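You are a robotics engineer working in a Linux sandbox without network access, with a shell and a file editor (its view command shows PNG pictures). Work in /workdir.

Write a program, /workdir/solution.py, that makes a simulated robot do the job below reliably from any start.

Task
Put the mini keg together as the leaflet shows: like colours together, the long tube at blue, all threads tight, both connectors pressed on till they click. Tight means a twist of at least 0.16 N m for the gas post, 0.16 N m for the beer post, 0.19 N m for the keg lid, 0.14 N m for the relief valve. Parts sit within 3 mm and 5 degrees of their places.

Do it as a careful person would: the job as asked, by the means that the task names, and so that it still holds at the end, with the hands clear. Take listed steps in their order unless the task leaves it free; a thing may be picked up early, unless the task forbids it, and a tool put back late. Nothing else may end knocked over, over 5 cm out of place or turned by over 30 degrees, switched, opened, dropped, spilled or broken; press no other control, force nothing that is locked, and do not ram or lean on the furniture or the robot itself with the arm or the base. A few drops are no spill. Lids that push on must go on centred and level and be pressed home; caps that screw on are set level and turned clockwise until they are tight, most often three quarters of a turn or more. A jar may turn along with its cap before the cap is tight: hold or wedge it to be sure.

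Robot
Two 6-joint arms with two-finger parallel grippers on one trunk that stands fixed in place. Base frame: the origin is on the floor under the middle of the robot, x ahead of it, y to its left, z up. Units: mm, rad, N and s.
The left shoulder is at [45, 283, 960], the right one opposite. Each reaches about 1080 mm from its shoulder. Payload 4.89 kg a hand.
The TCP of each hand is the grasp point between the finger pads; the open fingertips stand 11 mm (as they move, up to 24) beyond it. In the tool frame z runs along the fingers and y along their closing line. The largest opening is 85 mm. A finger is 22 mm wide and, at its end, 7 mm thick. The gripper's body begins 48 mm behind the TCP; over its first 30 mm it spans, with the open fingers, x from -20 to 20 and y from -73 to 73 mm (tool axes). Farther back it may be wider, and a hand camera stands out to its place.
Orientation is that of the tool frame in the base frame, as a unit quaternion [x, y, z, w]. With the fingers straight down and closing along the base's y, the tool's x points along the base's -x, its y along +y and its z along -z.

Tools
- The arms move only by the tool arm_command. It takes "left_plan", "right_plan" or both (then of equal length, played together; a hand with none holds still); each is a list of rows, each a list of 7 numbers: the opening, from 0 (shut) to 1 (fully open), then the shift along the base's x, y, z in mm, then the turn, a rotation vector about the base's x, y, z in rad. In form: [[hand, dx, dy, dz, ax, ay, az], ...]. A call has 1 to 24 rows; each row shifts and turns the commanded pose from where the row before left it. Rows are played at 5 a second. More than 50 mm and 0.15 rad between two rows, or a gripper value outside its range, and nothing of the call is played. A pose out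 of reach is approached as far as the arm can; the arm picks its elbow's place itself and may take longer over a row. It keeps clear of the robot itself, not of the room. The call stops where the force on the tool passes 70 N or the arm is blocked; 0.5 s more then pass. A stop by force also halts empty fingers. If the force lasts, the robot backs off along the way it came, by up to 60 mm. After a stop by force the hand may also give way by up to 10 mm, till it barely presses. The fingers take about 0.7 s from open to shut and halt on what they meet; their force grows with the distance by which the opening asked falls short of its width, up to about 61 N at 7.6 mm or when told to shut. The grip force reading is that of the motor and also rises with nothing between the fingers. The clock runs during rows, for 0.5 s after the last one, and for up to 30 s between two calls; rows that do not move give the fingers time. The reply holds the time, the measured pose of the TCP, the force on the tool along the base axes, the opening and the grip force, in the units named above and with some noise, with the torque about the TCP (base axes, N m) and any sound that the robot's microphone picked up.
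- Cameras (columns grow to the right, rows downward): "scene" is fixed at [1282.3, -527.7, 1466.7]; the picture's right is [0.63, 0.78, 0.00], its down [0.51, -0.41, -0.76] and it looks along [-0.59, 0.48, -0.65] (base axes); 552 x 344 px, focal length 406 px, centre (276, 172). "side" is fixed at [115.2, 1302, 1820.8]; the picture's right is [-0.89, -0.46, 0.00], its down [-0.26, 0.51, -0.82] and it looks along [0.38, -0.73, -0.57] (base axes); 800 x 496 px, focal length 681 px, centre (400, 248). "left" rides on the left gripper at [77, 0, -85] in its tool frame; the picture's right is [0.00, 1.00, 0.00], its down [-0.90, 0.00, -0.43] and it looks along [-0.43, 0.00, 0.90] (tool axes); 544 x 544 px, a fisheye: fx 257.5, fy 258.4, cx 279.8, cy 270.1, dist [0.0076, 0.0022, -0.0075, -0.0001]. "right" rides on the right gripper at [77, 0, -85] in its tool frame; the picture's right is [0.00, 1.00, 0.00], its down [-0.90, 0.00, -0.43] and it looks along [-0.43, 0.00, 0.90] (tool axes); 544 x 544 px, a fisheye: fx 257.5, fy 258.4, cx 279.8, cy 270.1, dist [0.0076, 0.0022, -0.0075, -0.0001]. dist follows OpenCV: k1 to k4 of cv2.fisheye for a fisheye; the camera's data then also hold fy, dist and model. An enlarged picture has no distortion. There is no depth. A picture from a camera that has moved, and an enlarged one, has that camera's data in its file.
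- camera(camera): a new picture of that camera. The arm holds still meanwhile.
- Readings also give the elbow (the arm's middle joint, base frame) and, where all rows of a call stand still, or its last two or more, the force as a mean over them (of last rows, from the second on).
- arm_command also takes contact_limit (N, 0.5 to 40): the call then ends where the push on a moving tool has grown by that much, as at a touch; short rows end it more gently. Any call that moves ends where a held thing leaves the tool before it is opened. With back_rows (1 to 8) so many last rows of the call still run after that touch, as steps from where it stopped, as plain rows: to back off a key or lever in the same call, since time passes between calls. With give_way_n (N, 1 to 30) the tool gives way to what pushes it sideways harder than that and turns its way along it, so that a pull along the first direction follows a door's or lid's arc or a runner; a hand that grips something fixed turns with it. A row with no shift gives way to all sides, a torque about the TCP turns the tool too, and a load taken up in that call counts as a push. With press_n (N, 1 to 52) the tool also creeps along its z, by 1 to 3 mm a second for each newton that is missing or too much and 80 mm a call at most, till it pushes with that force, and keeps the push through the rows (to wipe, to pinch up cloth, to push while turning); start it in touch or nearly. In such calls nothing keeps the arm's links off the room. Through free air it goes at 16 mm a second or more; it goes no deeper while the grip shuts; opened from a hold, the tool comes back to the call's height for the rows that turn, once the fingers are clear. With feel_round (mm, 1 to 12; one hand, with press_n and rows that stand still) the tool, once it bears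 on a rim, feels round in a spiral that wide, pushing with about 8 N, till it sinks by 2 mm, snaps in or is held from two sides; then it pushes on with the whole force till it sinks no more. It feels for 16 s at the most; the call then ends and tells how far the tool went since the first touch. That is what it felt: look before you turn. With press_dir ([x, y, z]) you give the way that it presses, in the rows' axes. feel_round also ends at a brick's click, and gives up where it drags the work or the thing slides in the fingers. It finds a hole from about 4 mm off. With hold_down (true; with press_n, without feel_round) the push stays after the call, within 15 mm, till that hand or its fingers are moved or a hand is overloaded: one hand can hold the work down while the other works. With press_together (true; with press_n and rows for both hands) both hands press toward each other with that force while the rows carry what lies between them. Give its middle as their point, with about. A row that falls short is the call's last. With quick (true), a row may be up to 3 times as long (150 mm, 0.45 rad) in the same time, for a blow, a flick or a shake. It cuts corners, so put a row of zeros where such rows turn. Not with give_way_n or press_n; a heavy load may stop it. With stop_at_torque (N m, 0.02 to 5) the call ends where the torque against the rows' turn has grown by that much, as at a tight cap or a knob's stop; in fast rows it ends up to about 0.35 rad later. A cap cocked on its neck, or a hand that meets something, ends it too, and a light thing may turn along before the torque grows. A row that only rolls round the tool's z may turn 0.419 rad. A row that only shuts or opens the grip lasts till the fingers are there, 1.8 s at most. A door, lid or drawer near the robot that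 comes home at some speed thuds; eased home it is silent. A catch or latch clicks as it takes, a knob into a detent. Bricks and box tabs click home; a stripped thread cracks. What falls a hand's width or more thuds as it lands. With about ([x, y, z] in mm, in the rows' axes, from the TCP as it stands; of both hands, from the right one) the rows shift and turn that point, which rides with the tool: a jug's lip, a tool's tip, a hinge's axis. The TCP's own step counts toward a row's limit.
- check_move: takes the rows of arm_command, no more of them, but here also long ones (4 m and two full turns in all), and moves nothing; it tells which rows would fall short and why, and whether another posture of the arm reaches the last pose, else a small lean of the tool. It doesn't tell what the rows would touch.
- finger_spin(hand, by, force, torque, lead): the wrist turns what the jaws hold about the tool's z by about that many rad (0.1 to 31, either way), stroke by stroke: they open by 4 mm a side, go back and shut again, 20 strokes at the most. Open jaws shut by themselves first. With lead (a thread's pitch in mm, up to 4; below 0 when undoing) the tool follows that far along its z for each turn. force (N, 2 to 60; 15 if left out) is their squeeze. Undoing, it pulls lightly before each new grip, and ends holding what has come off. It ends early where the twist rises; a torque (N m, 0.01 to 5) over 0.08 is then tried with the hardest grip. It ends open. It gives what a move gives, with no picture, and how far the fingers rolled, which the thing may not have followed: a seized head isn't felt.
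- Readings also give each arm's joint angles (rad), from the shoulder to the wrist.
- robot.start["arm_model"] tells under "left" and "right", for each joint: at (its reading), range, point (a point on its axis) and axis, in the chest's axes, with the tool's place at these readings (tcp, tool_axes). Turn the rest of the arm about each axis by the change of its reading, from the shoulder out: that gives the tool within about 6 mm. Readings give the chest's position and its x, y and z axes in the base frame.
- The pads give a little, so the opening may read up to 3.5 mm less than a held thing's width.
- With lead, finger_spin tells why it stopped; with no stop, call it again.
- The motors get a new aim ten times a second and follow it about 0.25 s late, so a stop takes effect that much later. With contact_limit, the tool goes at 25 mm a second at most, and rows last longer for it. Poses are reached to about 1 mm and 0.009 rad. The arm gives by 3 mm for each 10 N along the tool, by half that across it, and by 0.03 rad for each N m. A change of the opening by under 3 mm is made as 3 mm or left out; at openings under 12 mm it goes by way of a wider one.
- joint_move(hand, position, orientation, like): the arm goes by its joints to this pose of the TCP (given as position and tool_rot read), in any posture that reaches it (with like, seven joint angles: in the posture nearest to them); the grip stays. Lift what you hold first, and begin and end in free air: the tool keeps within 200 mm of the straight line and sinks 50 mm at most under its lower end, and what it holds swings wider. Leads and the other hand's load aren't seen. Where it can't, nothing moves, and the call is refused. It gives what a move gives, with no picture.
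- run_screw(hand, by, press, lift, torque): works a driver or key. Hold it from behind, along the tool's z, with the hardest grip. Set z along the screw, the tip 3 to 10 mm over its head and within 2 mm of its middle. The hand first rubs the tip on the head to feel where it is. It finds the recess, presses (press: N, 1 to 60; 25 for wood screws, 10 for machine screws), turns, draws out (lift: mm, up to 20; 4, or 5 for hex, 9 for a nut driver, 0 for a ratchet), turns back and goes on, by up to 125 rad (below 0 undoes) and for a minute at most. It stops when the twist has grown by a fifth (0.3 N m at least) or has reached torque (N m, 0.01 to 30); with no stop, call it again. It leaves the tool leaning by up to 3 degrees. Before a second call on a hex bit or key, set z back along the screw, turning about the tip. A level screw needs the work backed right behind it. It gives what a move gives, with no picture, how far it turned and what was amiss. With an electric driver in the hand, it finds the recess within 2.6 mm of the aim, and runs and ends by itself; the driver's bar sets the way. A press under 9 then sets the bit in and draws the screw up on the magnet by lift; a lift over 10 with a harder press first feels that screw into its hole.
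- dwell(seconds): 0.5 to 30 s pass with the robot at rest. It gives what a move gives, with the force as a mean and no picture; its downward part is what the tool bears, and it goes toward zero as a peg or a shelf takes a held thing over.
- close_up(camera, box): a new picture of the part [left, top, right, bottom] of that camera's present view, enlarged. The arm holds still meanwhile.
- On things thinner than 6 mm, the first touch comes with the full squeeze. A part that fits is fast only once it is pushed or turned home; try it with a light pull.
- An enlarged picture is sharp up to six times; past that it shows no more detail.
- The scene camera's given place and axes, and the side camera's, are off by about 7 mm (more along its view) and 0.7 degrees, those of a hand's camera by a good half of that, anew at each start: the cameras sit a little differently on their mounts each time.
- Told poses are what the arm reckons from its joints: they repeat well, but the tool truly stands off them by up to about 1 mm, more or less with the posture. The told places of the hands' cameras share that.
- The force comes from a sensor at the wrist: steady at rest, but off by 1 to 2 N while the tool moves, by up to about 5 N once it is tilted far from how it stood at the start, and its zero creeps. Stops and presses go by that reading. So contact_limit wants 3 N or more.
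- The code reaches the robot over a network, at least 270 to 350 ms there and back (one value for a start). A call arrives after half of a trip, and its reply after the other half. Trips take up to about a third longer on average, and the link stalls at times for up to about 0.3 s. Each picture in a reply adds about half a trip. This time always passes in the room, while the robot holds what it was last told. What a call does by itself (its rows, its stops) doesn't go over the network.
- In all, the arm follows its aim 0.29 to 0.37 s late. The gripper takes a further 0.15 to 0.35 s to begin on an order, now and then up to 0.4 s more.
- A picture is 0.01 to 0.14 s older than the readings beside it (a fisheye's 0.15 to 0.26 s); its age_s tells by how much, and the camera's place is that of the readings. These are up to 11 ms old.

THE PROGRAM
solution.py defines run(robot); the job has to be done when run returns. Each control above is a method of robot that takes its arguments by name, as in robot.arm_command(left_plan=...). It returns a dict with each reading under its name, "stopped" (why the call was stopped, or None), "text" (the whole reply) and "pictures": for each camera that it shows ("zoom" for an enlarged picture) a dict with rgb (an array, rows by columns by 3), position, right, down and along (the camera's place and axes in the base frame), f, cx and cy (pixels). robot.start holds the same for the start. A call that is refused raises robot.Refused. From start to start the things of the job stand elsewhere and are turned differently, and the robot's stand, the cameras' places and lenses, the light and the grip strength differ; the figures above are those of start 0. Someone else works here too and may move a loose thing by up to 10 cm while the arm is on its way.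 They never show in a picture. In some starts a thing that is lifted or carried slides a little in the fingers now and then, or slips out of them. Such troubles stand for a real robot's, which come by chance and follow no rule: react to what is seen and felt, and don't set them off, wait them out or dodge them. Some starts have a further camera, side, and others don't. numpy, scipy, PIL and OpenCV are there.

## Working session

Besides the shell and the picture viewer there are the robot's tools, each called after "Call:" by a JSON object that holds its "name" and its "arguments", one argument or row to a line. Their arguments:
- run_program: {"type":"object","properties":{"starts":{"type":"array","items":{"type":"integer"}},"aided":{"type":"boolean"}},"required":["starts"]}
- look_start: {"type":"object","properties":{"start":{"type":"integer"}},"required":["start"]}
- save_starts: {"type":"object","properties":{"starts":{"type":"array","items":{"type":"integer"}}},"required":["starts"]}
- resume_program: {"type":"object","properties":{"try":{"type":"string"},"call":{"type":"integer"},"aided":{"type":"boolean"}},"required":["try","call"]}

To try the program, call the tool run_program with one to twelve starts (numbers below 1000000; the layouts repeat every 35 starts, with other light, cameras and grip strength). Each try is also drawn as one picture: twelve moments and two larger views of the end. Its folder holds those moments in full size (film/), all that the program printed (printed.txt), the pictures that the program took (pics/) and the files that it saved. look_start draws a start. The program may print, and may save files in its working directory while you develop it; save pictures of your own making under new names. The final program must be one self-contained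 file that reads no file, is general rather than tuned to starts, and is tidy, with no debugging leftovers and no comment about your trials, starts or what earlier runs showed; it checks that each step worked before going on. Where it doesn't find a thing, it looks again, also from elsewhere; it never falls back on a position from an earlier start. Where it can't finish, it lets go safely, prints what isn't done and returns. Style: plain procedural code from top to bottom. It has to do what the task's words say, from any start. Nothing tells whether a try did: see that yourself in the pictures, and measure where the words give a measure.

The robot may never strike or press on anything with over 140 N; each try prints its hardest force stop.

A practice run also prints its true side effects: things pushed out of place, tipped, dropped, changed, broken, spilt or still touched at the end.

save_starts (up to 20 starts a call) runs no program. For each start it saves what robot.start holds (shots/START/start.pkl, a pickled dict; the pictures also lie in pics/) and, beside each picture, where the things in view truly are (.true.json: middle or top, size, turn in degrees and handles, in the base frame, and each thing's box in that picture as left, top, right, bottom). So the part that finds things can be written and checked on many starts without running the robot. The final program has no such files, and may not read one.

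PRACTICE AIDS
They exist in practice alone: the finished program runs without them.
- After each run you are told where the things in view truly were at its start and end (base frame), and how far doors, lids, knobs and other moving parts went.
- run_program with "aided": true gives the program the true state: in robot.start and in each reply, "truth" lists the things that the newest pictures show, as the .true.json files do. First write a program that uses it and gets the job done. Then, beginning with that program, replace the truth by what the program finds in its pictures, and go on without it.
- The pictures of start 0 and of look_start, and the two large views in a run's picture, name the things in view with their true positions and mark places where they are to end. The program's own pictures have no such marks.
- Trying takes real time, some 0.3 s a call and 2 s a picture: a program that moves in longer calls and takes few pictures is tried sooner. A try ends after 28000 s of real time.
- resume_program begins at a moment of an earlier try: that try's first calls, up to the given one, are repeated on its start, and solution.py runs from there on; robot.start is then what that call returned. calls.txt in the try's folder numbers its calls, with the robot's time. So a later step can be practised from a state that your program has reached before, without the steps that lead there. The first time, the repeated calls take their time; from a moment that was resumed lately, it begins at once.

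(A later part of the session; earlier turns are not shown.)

```bash
cd /workdir && cat src/7_seat.py src/8_fasten.py exp/common.py build.sh
```

```text
# ---------------------------------------------------------------- setting the parts on their seats

def sight_keg(hand, spot, shape):
    """Measures where the keg stands, by the hand that is over a spot of it; tells whether it is seen."""
    keg = cell["things"]["keg"]
    views = [snapshot(hand, point(keg["pose"], spot), 40), snapshot(hand, heart("keg", keg["pose"]), 80)]
    spread = np.array([3, 3, 0.15, 1e-4, 1e-4, 0.03])
    pose, match = fit(views, shape_edges(shape, 1.2), keg["pose"], spot, spread, (4, 2, 1, 0.6))
    print("  keg", round(match, 2), point(pose, spot) - point(keg["pose"], spot))  # DEBUG
    [keep("seat", view, shape, pose) for view in views]  # DEBUG
    if match > 0.15:
        keg["pose"] = pose
    return match > 0.15


def held_height(hand, name):
    return (tool_pose(hand) @ cell["things"][name]["grip"])[2, 3] - seat_pose(name, 0)[2, 3]


def tool_over_seat(name, tool, height):
    """The tool pose, near a given one, that holds a part upright at a height over its port."""
    grip = cell["things"][name]["grip"]
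    pose = tool @ grip
    upright = frame(turn=unit(np.cross(pose[:3, 2], UP)) * lean(pose)) @ pose
    upright[:3, 3] = seat_pose(name, height)[:3, 3]
    return upright @ inverse(grip)


def lower_in(hand, name):
    """Lowers a part as far as seat and fingers allow, trying round about if it catches; tells whether it is in.

    The first post is kept just over its thread, to drop onto it: a jolt would topple the poppet beside it.
    """
    thing, part = cell["things"][name], PARTS[name]
    cap, gently = thing["kind"] not in ("tube", "poppet"), name == "gas post"
    heights = np.arange(part.deep, part.loose - 3.1, -0.5)
    tools = shifted(tool_pose(hand), np.outer(heights - held_height(hand, name), UP))
    free = ball_clearance(hand, tools, hand_balls(thing["width"]), obstacles(hand), False) > 2.2
    lowest = part.deep if gently else heights[max(np.argmin(np.append(free, False)) - 1, 0)]
    entered = max(lowest, part.mouth - 8) if thing["kind"] == "tube" else lowest
    height = part.mouth + 3
    offsets = np.pad(revolve(3 * circle(8), 1.0 if cap else 1.4, 0), ((1, 1), (0, 0)))
    for number, offset in enumerate(offsets, 1):
        steer(hand, thing["grip"][:3, 3], seat_pose(name, height)[:3, 3] + offset)
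        stopped = nudge(hand, (entered - held_height(hand, name)) * UP, speed=1.2, contact_limit=4)
        if not stopped and entered > lowest:
            axis = (tool_pose(hand) @ thing["grip"])[:3, 2]
            nudge(hand, (lowest - held_height(hand, name)) * axis, speed=3, contact_limit=8)
        if cap and held_height(hand, name) > part.safe and (not gently or number == len(offsets)):
            play(hand, np.zeros((2, 6)), press_n=5, press_dir=[0, 0, -1], feel_round=2.5)
        height = held_height(hand, name)
        print("  lowered", name, bool(stopped), round(lowest, 1), (tool_pose(hand) @ thing["grip"])[:3, 3] - seat_pose(name, 0)[:3, 3], round(lean(tool_pose(hand) @ thing["grip"]) / DEG, 1))  # DEBUG
        if not holds(hand, thing["width"]):
            return False
        if height < part.safe or (thing["kind"] == "tube" and height < entered):
            return height < part.safe
        nudge(hand, 3 * UP)
        height += 3
    return False


def line_up(hand, name):
    """Carries a held part over its seat and sets it upright there; tells whether that worked.

    The grip is measured on both sides of the seat, so that no edge behind the part is taken for one of its own.
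    """
    thing, hover = cell["things"][name], PARTS[name].mouth + 25
    for _ in range(3):
        price, tool = setting(hand, name, held_grip(name), obstacles(hand))
        print("  setting", round(price, 1), grip_tilt(thing["grip"]) / DEG)  # DEBUG
        if price == np.inf:
            return False
        planned, views = tool_over_seat(name, tool, hover), []
        aside = np.copysign(22, dot(tool[:3, 1], tool_pose(hand)[:3, 3] - tool[:3, 3])) * tool[:3, 1]
        for shift in (aside, -aside):
            if travel(hand, shifted(planned, shift), rest=2) and holds(hand, thing["width"]):
                views.append(grip_view(hand, name))
        if not views or not holds(hand, thing["width"]) or not measure_grip(name, views):
            return False
        upright = tool_over_seat(name, tool, hover)
        if length(turn_between(planned, upright)) < 3 * DEG and abs(upright[2, 3] - planned[2, 3]) < 2:
            return not move(hand, upright, speed=10)
    return False


def set_on_seat(hand, name):
    """Lines a held part up with its seat and lowers it in; tells whether it went in."""
    part = PARTS[name]
    if not line_up(hand, name):
        return False
    nudge(hand, -18 * UP, speed=5, rest=2, contact_limit=5)
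    seen = sight_keg(hand, part.port + min(part.mouth, 28) * UP, cell["things"]["keg"]["shape"])
    if seen and lower_in(hand, name):
        return True
    nudge(hand, (part.mouth + 25 - held_height(hand, name)) * UP, speed=5)
    if not seen:
        find_keg_again()
    return False


def find_keg_again():
    keg = cell["things"]["keg"]
    if not find_again("keg", keg["pose"]):
        raise GivingUp("the keg cannot be found")


def keg_with(name, pose):
    """The keg's shape with a part on it."""
    keg = cell["things"]["keg"]
    return keg["shape"] + [dict(body, pose=inverse(keg["pose"]) @ pose @ body["pose"]) for body in PARTS[name].shape]


def find_barb(views, shape, pose):
    """Turns a connector about its axis till its barb lies where the pictures show it."""
    def edges(_, eye):
        columns = outline(shape[1:], eye, 0.8)
        seen = ~hidden(shape[:1], columns[0], eye)
        return [column[seen] for column in columns]

    poses = pose @ about(2, circle(180))
    return poses[edge_scores(views, edges, poses, 1.5, 200).argmax()]


def see_on_seat(name, trials, seated):
    """Measures a part on the keg from two sides; gives its pose, or None. All poses are in the keg's frame."""
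    thing, keg = cell["things"][name], cell["things"]["keg"]
    for _ in range(3):
        thing["pose"] = keg["pose"] @ trials[-1]
        target = seat_pose(name, max(PARTS[name].loose + thing["shape"][0]["z"].max() - 25, 12))[:3, 3]
        views = look_with_any_hand(target, 200, 55, slant=40 * DEG)
        views += look_with_any_hand(target, 200, 55, views, slant=30 * DEG)
        bare = [dict(view, free=view["free"].copy()) for view in views]
        for view in bare:
            cloud = carry(seated, thing["cloud"])
            blot(view["free"], view, carry(keg["pose"], cloud[cloud[:, 2] > PLATE]), 2, 0)
        spread = np.array([3, 3, 1, 1e-4, 1e-4, 0.03])
        keg_pose, keg_match = fit(bare, shape_edges(keg["shape"], 1.2), keg["pose"], PARTS[name].port, spread, (6, 3, 1.2, 0.6))
        if keg_match > 0.2:
            break
        print("  KEG LOST", round(keg_match, 2))  # DEBUG
        find_keg_again()

    def edges(_, eye):
        columns = outline(thing["shape"], eye, 0.8)
        seen = ~hidden(keg["shape"], carry(seated, columns[0]), point(seated, eye))
        return [column[seen] for column in columns]

    spread = np.array([1, 1, 4, 0.08, 0.08, 0.2])
    fits = [fit(views, edges, keg_pose @ trial, heart(name, np.eye(4)), spread, (3, 1.5, 0.7)) for trial in trials]
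    pose, match = max(fits, key=lambda found: found[1])
    if thing["kind"] == "connector":
        pose, match = fit(views, edges, find_barb(views, thing["shape"], pose), heart(name, np.eye(4)), spread, (1, 0.7))
    on_keg = inverse(keg_pose) @ pose
    print("  on seat", name, round(keg_match, 2), keg_pose[:3, 3] - keg["pose"][:3, 3], round(match, 2), on_keg[:3, 3] - PARTS[name].port, round(lean(pose) / DEG, 1), (turn_between(np.eye(4), on_keg)[2] / DEG).round(1))  # DEBUG
    [keep("on " + name, view, thing["shape"], pose) for view in views]  # DEBUG
    tell(cell["robot"], name)  # DEBUG
    keg["pose"] = shifted(keg_pose, (keg["pose"][2, 3] - keg_pose[2, 3]) * UP)
    thing["pose"] = keg["pose"] @ on_keg
    return on_keg if match > 0.16 else None


# ---------------------------------------------------------------- fastening

# A threaded part's width, the height of the fingertips on it, its lead, and the twist in N m that counts as tight.
THREADS = {"post": (27.4, 3.5, 1.5, 0.16), "lid": (57.8, 5, 2.0, 0.19), "valve": (25.2, 12, 1.25, 0.14)}


def reach_from_above(name, opening, tips, yaws, turn=0.0):
    """Brings a hand straight down round a part on its seat, till the fingertips are so far over the part's lower end.

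    Of the yaws, it takes the one that leaves the wrist most room for a turn. Gives the hand, or None.
    """
    thing, part = cell["things"][name], PARTS[name]
    height = thing["pose"][2, 3] - seat_pose(name, 0)[2, 3]
    top = thing["shape"][0]["z"].max()
    tools = seat_pose(name, height + top + 10 + fingertip(opening)) @ about(2, yaws) @ DOWNWARD
    middle = frame(tools[0, :3, 3]) @ DOWNWARD
    hand = min(HANDS, key=lambda side: strain(side, middle) + 1e-4 * length(middle[:3, 3] - tool_pose(side)[:3, 3]))
    rolls = abs(posture(hand, np.stack([tools, tools @ about(2, -turn)]))[0][..., 3])
    cell["opening"][hand] = opening
    if not travel(hand, tools[np.argmin(np.maximum(rolls[0] + 0.2, rolls[1]))], rest=2):
        return None
    if not sight_keg(hand, part.port + (height + top / 2) * UP, keg_with(name, thing["pose"])):
        return None
    steer(hand, fingertip(opening) * UP, seat_pose(name, height + top + 6)[:3, 3])
    sinking = fingertip(max(opening - 14, 0)) - fingertip(opening)
    if nudge(hand, (tips + sinking - top - 6) * UP, speed=4, contact_limit=6):
        back_off(hand)
        return None
    return hand


def push_home(name):
    """Pushes a tube that sticks in its port down with the shut fingers."""
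    hand = reach_from_above(name, 0, cell["things"][name]["shape"][0]["z"].max() + 3, circle(12))
    if hand:
        nudge(hand, -40 * UP, speed=2, contact_limit=5)
        play(hand, np.zeros((10, 6)), press_n=25)
        back_off(hand)


def twist(hand):
    """The torque, in N m, with which something resists a clockwise turn of the tool."""
    return cell["reading"][hand + "_wrist_torque"][2]


def screw_down(name, loose):
    """Tightens a part, after running it down its thread if it is loose; tells whether the twist was reached.

    While it tightens, the hand also presses the keg onto the table, so that it cannot turn along.
    """
    width, tips, lead, tight = THREADS[cell["things"][name]["kind"]]
    hand = reach_from_above(name, width + 14, tips, circle(12))
    if hand is None:
        return False
    if loose:
        cell["reading"] = cell["robot"].finger_spin(hand=hand, by=25, lead=lead)
        cell["aim"][hand] = tool_pose(hand)
        tell(cell["robot"], name)  # DEBUG
    tool = tool_pose(hand)
    move(hand, tool @ about(2, -1 - posture(hand, tool)[0][3]), rest=2)
    idle, degrees, rising = twist(hand), 1, False
    set_jaws(hand, width - 12)
    play(hand, np.zeros((8, 6)), press_n=12, hold_down=True)
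    for count in range(50):
        steps = [np.append(np.zeros(3), -DEG * UP)] * degrees + [np.zeros(6)] * 2
        stopped = play(hand, steps, **({"stop_at_torque": 1.5 * tight} if degrees > 1 else {}))
        reached = twist(hand) - idle
        enough = reached > 1.7 * tight
        if (enough and degrees == 0) or posture(hand, tool_pose(hand))[0][3] > 2.7:
            break
        if stopped:
            play(hand, np.zeros((8, 6)), press_n=12, hold_down=True)
        rising = rising or stopped or reached > tight
        degrees = 0 if enough else 1 if rising or count < 2 else 8
    print("  twist", name, round(reached, 2), count)  # DEBUG
    cell["aim"][hand] = tool_pose(hand)
    back_off(hand)
    return reached > 1.4 * tight


def press_on(name, yaw):
    """Turns a connector's barb to where the leaflet shows it and presses it on; tells whether it clicked."""
    hand = reach_from_above(name, 39, 15.5, yaw + np.array([-0.5, 0.5]) * np.pi, -yaw)
    if hand is None:
        return False
    set_jaws(hand, 13)
    tool = tool_pose(hand)
    turned = frame(tool[:3, 3], -yaw * UP) @ frame(-tool[:3, 3]) @ tool
    move(hand, turned, rest=1)
    cell["things"][name]["pose"] = tool_pose(hand) @ inverse(tool) @ cell["things"][name]["pose"]
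    clicked = False
    for force in (15, 28, 38, 45, 52):
        if clicked or length(turn_between(tool_pose(hand), turned)) > 2.5 * DEG:
            break
        play(hand, np.zeros((12, 6)), press_n=force)
        clicked = heard("snap") or heard("click")
        print("  pressed", force, clicked)  # DEBUG
    back_off(hand)
    return clicked


# ---- development only
import sys, pickle, time, traceback
np.set_printoptions(precision=2,suppress=True,linewidth=200)
TRUTH={}
NAMES={'mini keg':'keg','short dip tube':'short tube','long dip tube':'long tube','keg lid':'lid','relief valve':'valve'}
def note_truth(r):
    for t in r.get('truth') or []:
        if isinstance(t,str): continue
        n=NAMES.get(t['name'],t['name'])
        if n=='poppet':
            ks=[k for k in TRUTH if k.startswith('poppet')]
            near=[k for k in ks if length(np.subtract(TRUTH[k]['centre'],t['centre']))<120]
            n=near[0] if near else 'poppet%d'%len(ks)
        TRUTH[n]=t
class Spy:
    def __init__(s,r): s.r=r; s.start=r.start; s.Refused=r.Refused; s.n=0; s.last=r.start; s.take(r.start)
    def take(s,x):
        t=x.get('truth')
        if isinstance(t,dict): t=t.get('things')
        note_truth({'truth':t})
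    def note(s,k,a,x):
        h=a.get('hand') or ('left' if 'left_plan' in a else 'right'); rows=a.get(h+'_plan')
        t='%d %s %s %s'%(s.n,x.get('time_s',''),k[:5],{p:q for p,q in a.items() if not p.endswith('_plan')} or '')
        if rows: t+=' %s x%d o%.1f %s %s'%(h[0],len(rows),rows[-1][0]*85,np.sum(rows,axis=0)[1:4].round(1),np.sum(rows,axis=0)[4:].round(2))
        if h+'_position' in x: t+=' -> p%s f%s t%s w%s j%.2f %s'%(x[h+'_position'],x.get(h+'_mean force') or x[h+'_wrist_force'],x[h+'_wrist_torque'],x[h+'_gripper_width'],x[h+'_joint angles'][-1],' | '.join(l for l in x['text'].split('\n') if not l.startswith(('left_','right_','chest','time','truth')) and 'joints allow' not in l and 'stops so far' not in l)[:200])
        open('calls.log','a').write(' '.join(t.replace(',','').replace("'",'').split())+'\n')
    def __getattr__(s,k):
        def f(**a):
            x=getattr(s.r,k)(**a); s.n+=1; s.last=x; s.take(x)
            try: s.note(k,a,x)
            except Exception as e: print('note',e,list(x))
            return x
        return f
def slim(v,**k):
    return None if v is None else dict({a:b for a,b in v.items() if a not in('maps',)},**k)
main=run
def choose(r): return r
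def run(robot):
    sys.stdout=open('log.txt','w',buffering=1)
    try: main(Spy(robot))
    except Exception: traceback.print_exc(file=sys.stdout)
KEPT=[]
def keep(tag,view,shape,pose):
    KEPT.append(dict(slim(view),tag=tag,shape=shape,fit=pose)); pickle.dump(KEPT[-1],open('keep%03d.pkl'%len(KEPT),'wb'))
def tell(robot,n):
    if not TRUTH: return
    r=robot.camera(camera='scene'); k=TRUTH['keg']; K=frame([*k['centre'][:2],740],[0,0,k['yaw']*DEG])
    for m,t in TRUTH.items():
        if m==n or ('poppet' in n and 'poppet' in m and t['centre'][2]>800 and length(point(inverse(K),t['centre'])-PARTS[n].port)<60): print('  TRUE',m,point(inverse(K),t['centre']),t['tilt'],t['yaw']-k['yaw'],np.subtract(t['foot_top_z'],880),'keg',k['centre'],k['yaw'],'call',robot.n)
def save_cell(robot):
    pickle.dump({k:v for k,v in cell.items() if k not in('robot','reading')},open('cell%04d.pkl'%robot.n,'wb'))
def resume(robot,path=None):
    robot.start=dict(robot.start,pictures={h:robot.camera(camera=h)['pictures'][h] for h in HANDS})
    if 'left_position' not in robot.start: robot.start=dict(robot.dwell(seconds=.5),pictures=robot.start['pictures'])
    set_up(robot)
    if path:
        try: cell.update(pickle.load(open('/workdir/runs/'+path,'rb'))); print('loaded')
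        except Exception as e: print('no load',e)
def held_truth(n):
    t=cell['robot'].last.get('truth') if hasattr(cell.get('robot'),'last') else None
    if isinstance(t,dict): t=t.get('things')
    th=cell['things'][n]; P=tool_pose(cell['holder'])@th['grip']; c=carry(P,th['cloud']); m=point(P,(0,0,th['shape'][0]['z'].max()/2))
    for x in t or []:
        if not isinstance(x,str) and n.split()[-1] in x['name'] and length(m-x['centre'])<30: print('  HELD TRUE',x['centre']-m,'tilt',x['tilt'],round(lean(P)/DEG,1))
#!/bin/bash
cd /workdir; cat src/[0-9]_*.py > lib.py; cp lib.py dev/lib.py
if [ -n "$1" ]; then cat lib.py "$@" > solution.py; else cp lib.py solution.py; fi
python3 -c "import ast;ast.parse(open('solution.py').read())"
```

```bash
cd /workdir && cat src/2_fit.py src/4_find.py
```

```text
# ---------------------------------------------------------------- pictures

def camera_pose(picture):
    pose = frame(picture["position"])
    pose[:3, :3] = np.stack([picture["right"], picture["down"], picture["along"]], axis=1)
    return pose


def hues(rgb):
    """Warmth (red over green) and yellowness (green over blue), which shade hardly changes."""
    return -np.diff(np.log(rgb.astype(np.float32) + 12), axis=-1)


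def paint_maps(rgb, cast):
    """How much each pixel looks like each paint, from 0 to 255."""
    smooth = cv2.GaussianBlur(rgb.astype(np.float32), (0, 0), 0.8)
    warm, yellow = np.moveaxis(hues(smooth) - np.float32(cast), -1, 0)
    light = smooth.max(axis=2)
    maps = np.zeros((7,) + light.shape, np.float32)
    maps[RED] = ramp(warm - yellow, 0.3, 0.6) * ramp(warm, 0.45, 0.7)
    maps[BLUE] = ramp(-warm - yellow, 0.3, 0.6)
    maps[GREEN] = ramp(-warm, 0.2, 0.4) * ramp(yellow, 0.1, 0.3)
    maps[DARK] = ramp(light / np.percentile(light[::4, ::4], 70), 0.5, 0.3)
    maps[MINT] = ramp(warm, 0.08, 0.02) * ramp(warm, -0.3, -0.2) * ramp(yellow - warm, 0.11, 0.18)
    maps[METAL] = ramp(abs(warm + yellow), 0.62, 0.38) * (1 - maps[MINT]) * (1 - maps[GREEN])
    return (255 * maps).astype(np.uint8)


def make_view(picture, pose, cast=(0, 0)):
    rgb = np.ascontiguousarray(picture["rgb"], np.uint8)
    return {"rgb": rgb, "maps": paint_maps(rgb, cast), "cast": cast, "pose": pose, "dist": picture.get("dist"),
            "focal": np.array([picture["f"], picture.get("fy", picture["f"])]),
            "centre": np.array([picture["cx"], picture["cy"]]) - 0.5, "free": np.ones(rgb.shape[:2], np.uint8)}


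def project(view, points):
    local = (points - view["pose"][:3, 3]) @ view["pose"][:3, :3]
    if view["dist"] is None:
        flat = local[..., :2] / np.maximum(local[..., 2:], 1.0)
    else:
        angle = np.arctan2(length(local[..., :2]), local[..., 2])[..., None]
        flat = unit(local[..., :2]) * angle * np.polyval([*view["dist"][::-1], 1], np.minimum(angle, 1.3) ** 2)
    return flat * view["focal"] + view["centre"]


def pixels_per_mm(view, place):
    return view["focal"][0] / length(place - view["pose"][:3, 3])


def blot(image, view, centres, radii, value):
    """Paints balls into an image as a camera without distortion sees them."""
    depths = (centres - view["pose"][:3, 3]) @ view["pose"][:3, 2]
    discs = np.column_stack([project(view, centres), radii * view["focal"][0] / np.maximum(depths, 1)])
    for column, row, radius in np.rint(discs[(depths > 20) & (abs(discs).max(axis=1) < 2000)]).astype(int).tolist():
        cv2.circle(image, (column, row), radius, value, -1)


def sample(image, pixels):
    """An image's values at a 2D array of pixels; zero outside it."""
    return cv2.remap(image, pixels.astype(np.float32), None, cv2.INTER_LINEAR)


def sample_blurred(image, pixels, blur):
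    """Like sample, from a softened image."""
    size = np.array(image.shape[1::-1])
    low = np.clip(pixels.min(axis=(0, 1)) - 3 * blur - 1, 0, size - 2).astype(int)
    high = np.clip(pixels.max(axis=(0, 1)) + 3 * blur + 2, low + 2, size).astype(int)
    patch = image[low[1]:high[1], low[0]:high[0]].astype(np.float32)
    return cv2.remap(cv2.GaussianBlur(patch, (0, 0), blur), (pixels - low).astype(np.float32), None,
                     cv2.INTER_LINEAR, borderMode=cv2.BORDER_REPLICATE)


# ---------------------------------------------------------------- fitting shapes to pictures

def find_edges(view, edges, pose, reach, nudge):
    """Looks across each expected edge for the real one: points, normals, misses in mm, strengths."""
    points, tangents, across, paints = edges(view, point(inverse(pose), view["pose"][:3, 3]))
    if not len(points):
        return points, points[:, :2], points[:, 0], points[:, 0]
    points = carry(pose, points)
    pixels = project(view, points)
    tangent = unit(project(view, points + 0.1 * tangents @ pose[:3, :3].T) - pixels)
    normal = tangent[:, ::-1] * [1, -1]
    normal *= np.where(dot(project(view, points + 0.1 * across @ pose[:3, :3].T) - pixels, normal) < 0, -1, 1)[:, None]
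    scale = pixels_per_mm(view, points.mean(axis=0))
    step = max(reach * scale / 10, 0.5)
    steps = np.arange(-12, 13) * step
    lines = (pixels + nudge * scale)[:, None] + steps[:, None] * normal[:, None]
    colours = sample_blurred(view["rgb"], lines, 0.8 * max(step, 1))
    change = length(colours[:, 3:-1] - colours[:, 1:-3]) / (colours[:, 2:-2].mean(axis=2) + 60) / min(step, 1)
    maps = np.stack([sample(layer, lines) for layer in view["maps"]]) / np.float32(255)
    each = np.arange(len(points))
    gate = np.zeros_like(change)
    known = (paints < METAL) & (paints[:, :1] != paints[:, 1:])
    for side, sign in ((0, 1), (1, -1)):
        layer = np.pad(maps[paints[:, side], each], ((0, 0), (1, 1)), mode="edge")
        gate = np.maximum(gate, known[:, side, None] * ramp(sign * (layer[:, :-6] - layer[:, 6:]), -0.05, 0.4))
    gate[~known.any(axis=1)] = 0.6
    peaks = (change[:, 1:-1] >= change[:, :-2]) & (change[:, 1:-1] >= change[:, 2:])
    free = sample(view["free"], lines)
    strength = (gate * change / (change + 0.12))[:, 1:-1] * peaks * free[:, 3:-3]
    best = np.argmax(strength * np.exp(-0.5 * (np.arange(-9, 10) / 7) ** 2), axis=1)
    before, top, after = (change[each, best + k] for k in range(3))
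    finer = np.clip(0.5 * (after - before) / np.maximum(2 * top - before - after, 1e-6), -0.5, 0.5)
    seen = free[:, 12] > 0
    return points[seen], normal[seen], ((best - 9 + finer) * step / scale)[seen], strength[each, best][seen]


def edge_scores(views, edges, poses, reach, damping):
    """For each pose, the share of its edges that the pictures show right there; with damping, few edges count less."""
    scores = np.zeros(len(poses))
    for view, (index, pose) in itertools.product(views, enumerate(poses)):
        _, _, miss, strength = find_edges(view, edges, pose, reach, 0)
        scores[index] += np.sum(strength * np.exp(-4.1 * (miss / reach) ** 2)) / (len(miss) + damping)
    return scores / len(views)


def fit(views, edges, pose, middle, spread, reaches):
    """Moves a pose till its edges lie on those of the pictures; gives it, and how well they do (0 to 1).

    spread tells how far the pose may be off: shifts of its point `middle` and turns, in its own axes.
    Each picture may be nudged a little, as the told places of the cameras are not exact.
    """
    start = pose
    nudges = np.zeros((len(views), 2))
    doubts = [max(0.1, 0.004 * (length(view["pose"][:3, 3] - point(pose, middle)) - 190)) for view in views]
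    stiffness = 1 / np.square(np.concatenate([spread, np.repeat(doubts, 2) if len(views) > 1 else (1e-3, 1e-3)]))
    for reach in np.repeat(reaches, 2):
        pivot = point(pose, middle)
        slopes, misses, weights, matches = [], [], [], []
        for number, view in enumerate(views):
            points, normal, miss, strength = find_edges(view, edges, pose, reach, nudges[number])
            if len(points) < 10:
                continue
            axes = pose[:3, :3].T[:, None]
            motions = np.concatenate([axes + 0 * points, np.cross(axes, points - pivot)])
            scale = pixels_per_mm(view, points.mean(axis=0))
            slope = np.zeros((len(points), len(stiffness)))
            slope[:, :6] = dot(project(view, points + 1e-3 * motions) - project(view, points), normal).T * 1e3 / scale
            slope[:, 6 + 2 * number:8 + 2 * number] = normal
            slopes.append(slope)
            misses.append(miss)
            weights.append(strength ** 2 * 4000 / max(len(points), 60))
            matches.append(strength * np.exp(-0.5 * (miss / max(0.25, 0.8 / scale)) ** 2))
        if not slopes:
            return start, 0.0
        slope, miss, weight = np.concatenate(slopes), np.concatenate(misses), np.concatenate(weights)
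        gone = np.concatenate([(pivot - point(start, middle)) @ pose[:3, :3], turn_between(start, pose) @ pose[:3, :3],
                               nudges.ravel()])
        change = np.zeros(len(stiffness))
        for width in (1, 0.6, 0.4, 0.3, 0.3):
            trust = weight / (1 + ((miss - slope @ change) / (width * reach)) ** 2) ** 2
            change = np.linalg.solve((slope.T * trust) @ slope + np.diag(stiffness),
                                     slope.T @ (trust * miss) - stiffness * gone)
        pose = pose @ frame(middle + change[:3], change[3:6]) @ frame(-middle)
        nudges += change[6:].reshape(-1, 2)
    return pose, float(np.mean(np.concatenate(matches)))


# ---------------------------------------------------------------- finding the boards and the leaflet

LEAFLET_SIZE = np.array([195.0, 420.0, 265.0])
PLAN_STEP = 6


def floor_plan(xs, ys, height):
    return grid(xs, ys, [height]).reshape(len(xs), len(ys), 3)


def table_map(views):
    """A plan of the table's top, and how far any picture shows each spot as wood, and as pale."""
    plan = floor_plan(np.arange(0, 1400, PLAN_STEP), np.arange(-1200, 1200, PLAN_STEP), TABLE + BOARD_SIZE[2])
    wood, pale = np.zeros((2,) + plan.shape[:2], np.float32)
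    for view in views:
        colours = sample(cv2.GaussianBlur(view["rgb"], (0, 0), 0.8), project(view, plan))
        warm, yellow = np.moveaxis(hues(colours) - np.float32(view["cast"]), -1, 0)
        wood = np.maximum(wood, ramp(warm, 0.1, 0.17) * ramp(yellow, 0.18, 0.28) * (colours[..., 0] > 70))
        pale = np.maximum(pale, ramp(warm, 0.09, 0.04) * ramp(yellow - warm, 0.02, 0.1) * (colours[..., 1] > 110))
    return plan, wood, pale


def find_oblongs(plan, within, around, size):
    """Poses of oblongs that have one look within them and another round them, best first."""
    cells = floor_plan(*[np.arange(-48, 49) * PLAN_STEP] * 2, 0)
    turns = circle(72)[:36]
    scores = []
    for turn in turns:
        depth = depth_in(about(2, turn), size, cells)
        inner, outer = depth > 0, (depth < -5) & (depth > -40)
        scores.append(cv2.filter2D(np.float32(within), -1, inner / inner.sum())
                      * cv2.filter2D(np.float32(around), -1, outer / outer.sum()))
    scores = np.array(scores)
    while scores.max() > 0.35:
        turn, row, column = np.unravel_index(scores.argmax(), scores.shape)
        yield frame(plan[row, column], turns[turn] * UP)
        scores[:, length(plan - plan[row, column]) < 300] = 0


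def guess_boards(views):
    """Rough poses of the two boards, or of fewer."""
    plan, wood, pale = table_map(views)
    boards = list(itertools.islice(find_oblongs(plan, pale * (1 - wood), wood, BOARD_SIZE), 5))
    return [board for board in boards if length(board[:3, 3] - boards[0][:3, 3]) < 900][:2]


def work_frame():
    """The pose midway between the boards, with x pointing away from the robot."""
    first, second = (board[:3, 3] for board in cell["boards"])
    ahead = np.cross(first - second, UP)
    ahead *= np.sign(dot(ahead, first))
    return frame((first + second) / 2, np.arctan2(ahead[1], ahead[0]) * UP)


def facing_away(pose):
    return pose @ about(2, np.pi * (dot(pose[:3, 0], work_frame()[:3, 0]) < 0))


def board_edges(view, eye, count=40):
    corners = np.array([(1, 1, 0), (-1, 1, 0), (-1, -1, 0), (1, -1, 0)]) * BOARD_SIZE / 2
    return straight_edges(np.stack([corners, np.roll(corners, -1, axis=0)], axis=1), eye, count, (MINT, PLAIN))


def colour_cast(views, board):
    """How a camera shifts the hues, by the look of a board."""
    spots = carry(board, grid(np.arange(-100, 101, 5), np.arange(-50, 51, 5), [0]))
    colours = np.concatenate([sample(view["rgb"], project(view, spots)[None])[0] for view in views])
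    colours = colours[(colours.min(axis=1) > 60) & (colours.max(axis=1) < 250)]
    return np.median(hues(colours), axis=0) - (-0.08, 0.16) if len(colours) > 20 else np.zeros(2)


def boss(radius, height, pose=np.eye(4)):
    return lathe([(0, radius, MINT), (height, radius, MINT), (height, 0, MINT)], pose)


def boss_poses(board):
    """Where a board's holders stand: the tube's on the side away from the keg, then the poppet's."""
    outward = np.sign(dot(board[:3, 1], board[:3, 3] - work_frame()[:3, 3]))
    return board @ frame([(90, 40 * outward, 0), (90, -40 * outward, 0)])


def boss_clouds(board):
    for_tube, for_poppet = boss_poses(board)
    return skin([boss(11.5, 18, for_tube), boss(8.5, 8, for_poppet)], 2)[0]


def surroundings_cloud():
    """Points on a bank at either end of the work area, beyond which other furniture may stand."""
    profile = np.array([(570, z) for z in range(0, 120, 12)] + [(y, 120 + max(y - 750, 0)) for y in range(570, 950, 12)])
    return carry(work_frame(), np.array([(x, side * y, z) for x in range(-500, 500, 15) for side in (-1, 1) for y, z in profile]))


def leaflet_cloud(views):
    """Points on the leaflet, which leans back behind the keg; on a broad wall there if it is not made out."""
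    plan, wood, pale = table_map(views)
    local = carry(inverse(work_frame()), plan)
    behind = (local[..., 0] > 120) & (length(local) < 650) & (ground(plan, 10) == TABLE)
    before = 2 * np.maximum(wood, ground(plan, 10) > TABLE) * ramp(local[..., 0], 500, 200)
    stand = next(find_oblongs(plan, (1 - wood) * behind, before, LEAFLET_SIZE), None)
    half = 400 if stand is None else LEAFLET_SIZE[1] / 2 + 10
    stand = work_frame() @ frame((300, 0, 0)) if stand is None else facing_away(stand)
    panel = grid([-LEAFLET_SIZE[0] / 2], np.arange(-half, half + 1, 8), np.arange(-8, LEAFLET_SIZE[2], 8))
    return carry(stand, panel + np.outer(panel[:, 2], (0.5, 0, 0)))


# ---------------------------------------------------------------- finding the parts

def stances(name):
    """The ways in which a thing may rest: rows of its lean, its roll and the paint that gives it away."""
    paint = RED if name.startswith("gas") else BLUE
    return {"keg": [(0, 0, RED), (0, 0, BLUE)],
            "tube": [(0, 0, DARK), (87, 0, METAL), (180, 0, METAL)],
            "poppet": [(tilt, 0, METAL) for tilt in (0, 60, 90, 180)],
            "post": [(tilt, 0, paint) for tilt in (0, 90, 110)],
            "lid": [(0, 0, METAL)],
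            "valve": [(tilt, 0, GREEN) for tilt in (0, 90, 180)],
            "connector": [(0, 0, paint), (180, 0, paint)] + [(tilt, roll, paint) for tilt in (85, 105) for roll in (-20, 200)],
            }[cell["things"][name]["kind"]]


def bare_plate(view):
    """Where a picture shows the keg's plate and nothing that belongs on it."""
    keg = cell["things"]["keg"]
    cloud, plate = keg["cloud"], np.zeros_like(view["free"])
    level = (abs(cloud[:, 2] - PLATE) < 0.1) & (length(cloud[:, :2]) < PLATE_RADIUS - 2)
    blot(plate, view, carry(keg["pose"], cloud[level]), 4, 1)
    rings = length(cloud[:, None] - [GAS_PORT, BEER_PORT]).min(axis=1) < 16
    blot(plate, view, carry(keg["pose"], cloud[rings | (cloud[:, 2] > PLATE + 0.1)]), 2, 0)
    return plate * view["free"]


def search_maps(view, name):
    """Paint maps in which all that is not table, board or plate counts as metal, and known things are blanked."""
    maps = view["maps"] / np.float32(255)
    light = cv2.GaussianBlur(view["rgb"][..., 1].astype(np.float32), (0, 0), 0.8) + 12
    board = np.zeros_like(view["free"])
    plate = np.zeros_like(board) if name == "keg" else bare_plate(view)
    for pose in cell["boards"]:
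        blot(board, view, carry(pose, grid(np.linspace(-128, 128, 65), np.linspace(-78, 78, 40), (0, -7))), 3, 1)
    window = int(70 * view["focal"][0] / (view["pose"][2, 3] - TABLE))
    on_board, on_plate = (ramp(light / (ndimage.grey_closing(light * area, window) + 1), 0.9, darkest)
                          for area, darkest in ((board, 0.7), (plate, 0.5)))
    maps[METAL] = np.select([plate > 0, board > 0], [on_plate, np.maximum((1 - maps[MINT]) * (light < 255), 0.7 * on_board)],
                            maps.sum(axis=0).clip(0, 1))
    rims = np.concatenate([carry(pose, board_edges(view, UP, 200)[0]) for pose in cell["boards"]])
    blot(maps[METAL], view, np.concatenate([rims, rims - BOARD_SIZE[2] * UP]), 1.3, 0.25)
    unknown = view["free"].copy()
    for cloud in known_clouds([name])[1:]:
        blot(unknown, view, cloud, 2 if len(cloud) < 1500 else 6, 0)
    return maps * (unknown | plate)


def guesses(view, maps, name, near, radius):
    """Poses in which a thing's paints fall on the right colours of one picture, with scores."""
    thing = cell["things"][name]
    points, normals, paints = thing["marks"]
    eye, scale = view["pose"][:3, 3], pixels_per_mm(view, near)
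    size = length(points.std(axis=0))
    keen = np.stack([cv2.GaussianBlur(layer, (0, 0), 0.06 * size * scale)
                     - cv2.blur(layer, (int(4 * size * scale),) * 2) for layer in maps[:METAL + 1]])
    found = []
    for tilt, roll, key in stances(name):
        stance = about(1, tilt * DEG) @ about(2, roll * DEG)
        telling = points[(paints == key) & (normals @ stance[2, :3] > -0.1) & ~hidden(thing["shape"], points, 1e4 * stance[2, :3])]
        anchor, extent = telling.mean(axis=0), length((telling @ stance[:2, :3].T).std(axis=0))
        turns = circle(1 if tilt % 180 == 0 and len(thing["shape"]) == 1 else 36)
        poses = about(2, turns) @ stance @ frame(-anchor)
        height = -carry(poses[0], thing["cloud"])[:, 2].min()
        blobs = ndimage.uniform_filter(ndimage.uniform_filter(keen[key], extent * scale), extent * scale)
        rows, columns = np.nonzero((blobs == ndimage.maximum_filter(blobs, 1.5 * extent * scale)) & (blobs > 0.05))
        for peak in np.argsort(-blobs[rows, columns])[:10]:
            ray = view["pose"][:3, :3] @ np.append(((columns[peak], rows[peak]) - view["centre"]) / view["focal"], 1)
            high, low = eye + np.outer(TABLE + np.array([PLATE, 5]) + height - eye[2], ray / ray[2])
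            level = TABLE + PLATE if name != "keg" and support(high) == TABLE + PLATE else ground(low)
            spot = eye + ray * (level + height - eye[2]) / ray[2]
            if length((spot - near)[:2]) > radius or abs(point(inverse(work_frame()), spot)[1]) > 560:
                continue
            shifts = grid(*[np.linspace(-0.3, 0.3, 5) * extent] * 2, [0])
            trials = frame(spot + shifts)[:, None] @ poses
            facing = np.maximum(normals @ np.swapaxes(poses[:, :3, :3], 1, 2) @ unit(-ray), 0)
            pixels = np.clip(project(view, carry(trials, points)) + 0.5, 0, np.array(keen.shape[:0:-1]) - 1).astype(int)
            scores = (keen[paints, pixels[..., 1], pixels[..., 0]] * facing).sum(axis=-1) / facing.sum(axis=-1)
            for _ in range(min(len(turns), 2)):
                shift, turn = np.unravel_index(scores.argmax(), scores.shape)
                found.append((scores[shift, turn], trials[shift, turn]))
                scores[:, abs(wrap(turns - turns[turn])) < 1.2] = -1
    return found


def paint_match(views, maps, thing, pose):
    """How well a thing's paints agree with pictures, from 0 to 1."""
    points, normals, paints = thing["marks"]
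    values, weights = [], []
    for view, layers in zip(views, maps):
        eye = point(inverse(pose), view["pose"][:3, 3])
        pixels = project(view, carry(pose, points))[None]
        values.append(np.choose(paints, [sample(layer, pixels)[0] for layer in layers]))
        shows = ~hidden(thing["shape"], points, eye) * sample(view["free"], pixels)[0]
        weights.append(np.maximum(dot(normals, unit(eye - points)), 0) * shows)
    return np.sum(np.multiply(values, weights)) / (np.sum(weights) + 2)


def best_roll(views, maps, shape, pose):
    """A connector's pose, turned about its axis till its barb lies on metal beside its body."""
    rolls = pose @ about(2, circle(24))
    barb = carry(rolls, skin(shape[1:], 3)[0])
    scores = np.zeros(len(rolls))
    for view, layers in zip(views, maps):
        metal = layers[METAL].copy()
        blot(metal, view, carry(pose, skin(shape[:1], 2)[0]), 2, 0.4)
        scores += sample(metal, project(view, barb)).mean(axis=1)
        scores += [2 * find_edges(view, shape_edges(shape[1:], 1.5), roll, 2, 0)[3].sum() / 100 for roll in rolls]
    return rolls[scores.argmax()]


def shape_edges(shape, spacing):
    return lambda view, eye: outline(shape, eye, spacing)


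def settle(views, name, pose, reaches):
    """Fits a resting thing to pictures, from a pose near its true one."""
    thing = cell["things"][name]
    middle = thing["cloud"].mean(axis=0)
    stands = abs(pose[2, 2]) > 0.999 and name != "lid"
    spread = (6, 6, 1, 0.003, 0.003, 0.2) if stands else (5, 5, 5, 0.2, 0.2, 0.4)
    spacing = max(1.0, 0.06 * length(thing["cloud"].std(axis=0)[:2]))
    return fit(views, shape_edges(thing["shape"], spacing), pose, middle, np.array(spread), reaches)


def ground_gap(name, pose):
    cloud = carry(pose, cell["things"][name]["cloud"])
    return np.min(cloud[:, 2] - (ground if name == "keg" else support)(cloud, -2.5))


def weigh(views, maps, name, pose):
    """Fits a guess to the pictures; gives its score and its pose."""
    thing = cell["things"][name]
    pose, match = settle(views, name, pose, (8, 4, 2) if name in ("keg", "lid") else (4, 2))
    if any(length(heart(name, pose) - place) < 6 for place in thing["not at"]):
        match = 0
    return match * paint_match(views, maps, thing, pose) * ramp(abs(ground_gap(name, pose)), 12, 3), pose


def variations(views, maps, name, pose):
    """Other poses to try for a thing that seems to lie at one."""
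    thing = cell["things"][name]
    if name.endswith("connector"):
        return [best_roll(views, maps, thing["shape"], pose)]
    if name == "lid":
        return frame(pose[:3, 3] + revolve(circle(6), 9, 0))
    if thing["kind"] not in ("poppet", "tube") or abs(pose[2, 2]) > 0.9:
        return []
    middle = thing["cloud"].mean(axis=0)
    centre = point(pose, middle)
    level = frame((*centre[:2], support(centre) + 5), np.arctan2(pose[1, 2], pose[0, 2]) * UP)
    changes = grid((-5, 0, 5), (-0.2, 0.2, np.pi - 0.2, np.pi + 0.2))
    return level @ frame(np.outer(changes[:, 0], (1, 0, 0))) @ about(2, changes[:, 1]) @ about(1, np.pi / 2) @ frame(-middle)


def apart(name, found):
    """Of scored poses, the best one at each place, best first."""
    middle = cell["things"][name]["cloud"].mean(axis=0)
    kept = []
    for score, pose in sorted(found, key=lambda candidate: -candidate[0]):
        if all(length(point(pose, middle) - point(other, middle)) > 20 for _, other in kept):
            kept.append((score, pose))
    return kept


def search(views, name, near, radius):
    """The poses near a point at which pictures may show a thing, with scores, best first."""
    maps = [search_maps(view, name) for view in views]
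    poses = [] if cell["things"][name]["pose"] is None else [cell["things"][name]["pose"]]
    for view, layers in zip(views, maps):
        poses += [pose for _, pose in sorted(guesses(view, layers, name, near, radius), key=lambda guess: -guess[0])[:8]]
    found = apart(name, [weigh(views, maps, name, pose) for pose in poses])
    for _, pose in found[:3]:
        found += [weigh(views, maps, name, other) for other in variations(views, maps, name, pose)]
    return apart(name, found)


def heart(name, pose):
    """The point of a thing to aim a camera at."""
    top = cell["things"][name]["shape"][0]["z"].max()
    return point(pose, (top if name == "keg" else max(top / 2, top - 30)) * UP)


def at_rest(name, pose):
    """A part's measured pose, set right on what it rests on."""
    axis, middle = pose[:3, 2], heart(name, pose)
    if name.endswith("poppet") and abs(axis[2]) < 0.15:
        pose = frame(middle, np.cross(axis, unit(axis * (1, 1, 0)))) @ frame(-middle) @ pose
    return shifted(pose, -np.clip(ground_gap(name, pose), -3, 3) * UP)


def inspect(name, pose):
    """Looks closely, from two sides, where a thing should be; keeps its pose if it is there."""
    thing = cell["things"][name]
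    radius = {"keg": 85, "long tube": 60}.get(name, 50)
    for _ in range(2):
        target, views = heart(name, pose), []
        for _ in range(2):
            views += look_with_any_hand(target, 200, radius, views)
        thing["pose"] = pose
        found = search(views, name, target, 1.3 * radius) if len(views) == 2 else []
        thing["pose"] = None
        if not found or found[0][0] < 0.07:
            return False
        pose, match = settle(views, name, found[0][1], (1.5, 0.7))
        print("  inspect", name, [round(f[0], 2) for f in found[:3]], round(match, 2), heart(name, pose), round(ground_gap(name, pose), 1))  # DEBUG
        if length(heart(name, pose) - target) < 0.6 * radius:
            if found[0][0] + match > 0.38:
                thing["pose"] = pose if name == "keg" else at_rest(name, pose)
            break
    return thing["pose"] is not None


def look_with_any_hand(target, distance, radius, others=(), slant=20 * DEG):
    """A list of one view of a point, or of none."""
    near = nearest_hand(target)
    for hand in [cell["holder"]] if cell["held"] else [near, OTHER[near]]:
        view = look(hand, target, distance, radius, others, slant)
        if view:
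            return [view]
    return []


def survey(centre, spacing):
    """Wide views of the table round a point."""
    views = []
    for corner in np.array([(-0.8, -1, 0), (-0.8, 1, 0), (1, 1, 0), (1, -1, 0)]):
        views += look_with_any_hand(centre + spacing * work_frame()[:3, :3] @ corner, 340, 165, slant=12 * DEG)
    return views


def find_in(views, name, near, radius):
    """Checks the likeliest places at which wide views show a thing."""
    found = search(views, name, near, radius) if views else []
    cell["things"][name]["pose"] = None
    return any(inspect(name, pose) for score, pose in found[:4] if score > 0.03)


def find_again(name, pose):
    """Finds a thing where it was last, else near there, else anywhere on the table."""
    return inspect(name, pose) or find_near(name, heart(name, pose))


def find_near(name, near):
    views = look_with_any_hand(near, 340, 165, slant=12 * DEG)
    return find_in(views + look_with_any_hand(near, 340, 165, views), name, near, 200) or find_anywhere(name, near)


def find_anywhere(name, near):
    centres = sorted(carry(work_frame(), grid([0], (-340, 0, 340), [0])), key=lambda centre: length(centre - near))
    return any(find_in(survey(centre, 115), name, centre, 330) for centre in centres)


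def find_boards():
    """Finds the two boards in the first pictures, else in further ones; gives those pictures."""
    views = [make_view(picture, camera_pose(picture)) for picture in cell["robot"].start["pictures"].values()]
    cell["boards"] = guess_boards(views)
    for hand, swing in itertools.product(HANDS, (0, 0.7)):
        if len(cell["boards"]) == 2:
            break
        lookout = frame(shoulder(hand), swing * SIDE[hand] * UP) @ frame((480, 0, 220)) @ DOWNWARD @ about(1, -0.3)
        if travel(hand, lookout, rest=2):
            for camera in (hand, "scene"):
                picture = cell["robot"].camera(camera=camera)["pictures"][camera]
                views.append(make_view(picture, camera_pose(picture)))
            cell["boards"] = guess_boards(views)
    return views


def find_everything():
    """Finds boards, leaflet, keg and parts; tells whether the work can begin."""
    first_views = find_boards()
    if len(cell["boards"]) < 2:
        return False
    cell["fixtures"] = [surroundings_cloud(), leaflet_cloud([]), carry(work_frame(), grid(*[np.arange(-200, 201, 20)] * 2, [150]))]
    surveys = []
    for number, board in enumerate(cell["boards"]):
        views = survey(board[:3, 3], 95)
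        for hand in {view["hand"] for view in views}:
            cell["cast"][hand] = colour_cast([view for view in views if view["hand"] == hand], board)
        for view in views:
            view.update(cast=cell["cast"][view["hand"]], maps=paint_maps(view["rgb"], cell["cast"][view["hand"]]))
        spread = np.array([20, 20, 1e-3, 1e-5, 1e-5, 0.1])
        cell["boards"][number] = facing_away(fit(views, board_edges, board, np.zeros(3), spread, (30, 20, 10, 5, 2.5, 1.5))[0])
        surveys.append(views)
    cell["fixtures"][1:] = [boss_clouds(board) for board in cell["boards"]] + [leaflet_cloud(first_views + sum(surveys, []))]

    middle = point(work_frame(), PLATE * UP)
    if not (find_in(look_with_any_hand(middle, 340, 170), "keg", middle, 300) or find_anywhere("keg", middle)):
        return False
    blue = [sum(search_maps(view, None)[BLUE].mean() for view in views) for views in surveys]
    gas_side, beer_side = np.argsort(blue)
    holder = boss_poses(cell["boards"][beer_side])[0]
    cell["fixtures"].append(carry(holder, skin([boss(11.5, 35)], 2)[0]))
    inspect("long tube", holder)
    for side, names in ((beer_side, ("beer connector", "beer post", "valve", "beer poppet")),
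                        (gas_side, ("gas connector", "gas post", "lid", "short tube", "gas poppet"))):
        for name in names:
            find_in(surveys[side], name, cell["boards"][side][:3, 3], 290)
    for name in reversed(PARTS):
        if cell["things"][name]["pose"] is None:
            find_anywhere(name, middle)
    return True
```

```bash
cd /workdir && export OMP_NUM_THREADS=1 OPENBLAS_NUM_THREADS=1 && ./build.sh exp/common.py && (timeout 500 python3 dev/fake.py 024_start23/cell0085.pkl 2>&1 | tail -15 | cut -c1-200)
```

```text
beer connector 345 583.4000000000001
  plan right 55 31 0.6 True
  gripped beer connector 31 [0.0, 0.0, 0.0] [0. 0. 0.]
  in hand beer connector 0.35 0.35 [ 0.  0. -0.] [-0. -0.  0.] -0.0
  setting 1.1 55.00000000000001
  in hand beer connector 0.35 0.35 [-0.  0. -0.] [ 0. -0. -0.] -0.0
  keg 0.35 [0. 0. 0.]
  lowered beer connector False 33.5 [ 0.05  0.19 33.5 ] 0.0
  on seat beer connector 0.35 [0. 0. 0.] 0.35 [-0.  -0.  36.5] 0.2 -0.0
  keg 0.35 [0. 0. 0.]
  pressed 15 True
  on seat beer connector 0.35 [0. 0. 0.] 0.35 [-0.  0. 24.] 0.2 -0.0
DONE beer connector
The keg is put together.
sim time 654.7000000000012
```

```bash
cd /workdir && cp solution.py dev/sol_032.py && cat sm.sh lg.sh seg.sh && df -h /workdir | tail -1 && du -sh runs
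```

```text
#!/bin/bash
for d in $(ls -d /workdir/runs/$1_start* | sort -V); do echo "== ${d##*start}: $(grep -E "DONE|FAILED|DROPPED|SLIPPED|NOT SEEN|ASKEW|KEG LOST|Stopped|Trace|Error|twist|False$" $d/log.txt | grep -v pressed | sed -E 's/DONE (.)[a-z]* ?(.{0,3}).*/+\1\2/; s/ *twist [a-z ]+/t/; s/ *plan .*False/stage/' | tr '\n' ';' | tr -s ' ' | cut -c1-420)"; done
#!/bin/bash
# lg.sh run [grep -E pattern]
grep -E "${2:-.}" /workdir/runs/$1/log.txt | sed -E 's/np.float(64|32)//g; s/\(([-0-9.]+)\)/\1/g; s/ +/ /g; s/([0-9]\.[0-9]{2})[0-9]+/\1/g' | cut -c1-${3:-330}
#!/bin/bash
# seg.sh RUN FROM TO [drop-regex] [width]
sed -n "/$2/,/$3/p" /workdir/runs/$1/log.txt | grep -Ev "${4:-^$}" | sed -E 's/np.float(64|32)//g; s/\(([-0-9.]+)\)/\1/g; s/ +/ /g; s/([0-9]\.[0-9]{2})[0-9]+/\1/g' | cut -c1-${5:-130}
/dev/vda        252G   14G   68G  18% /
13G	runs
```

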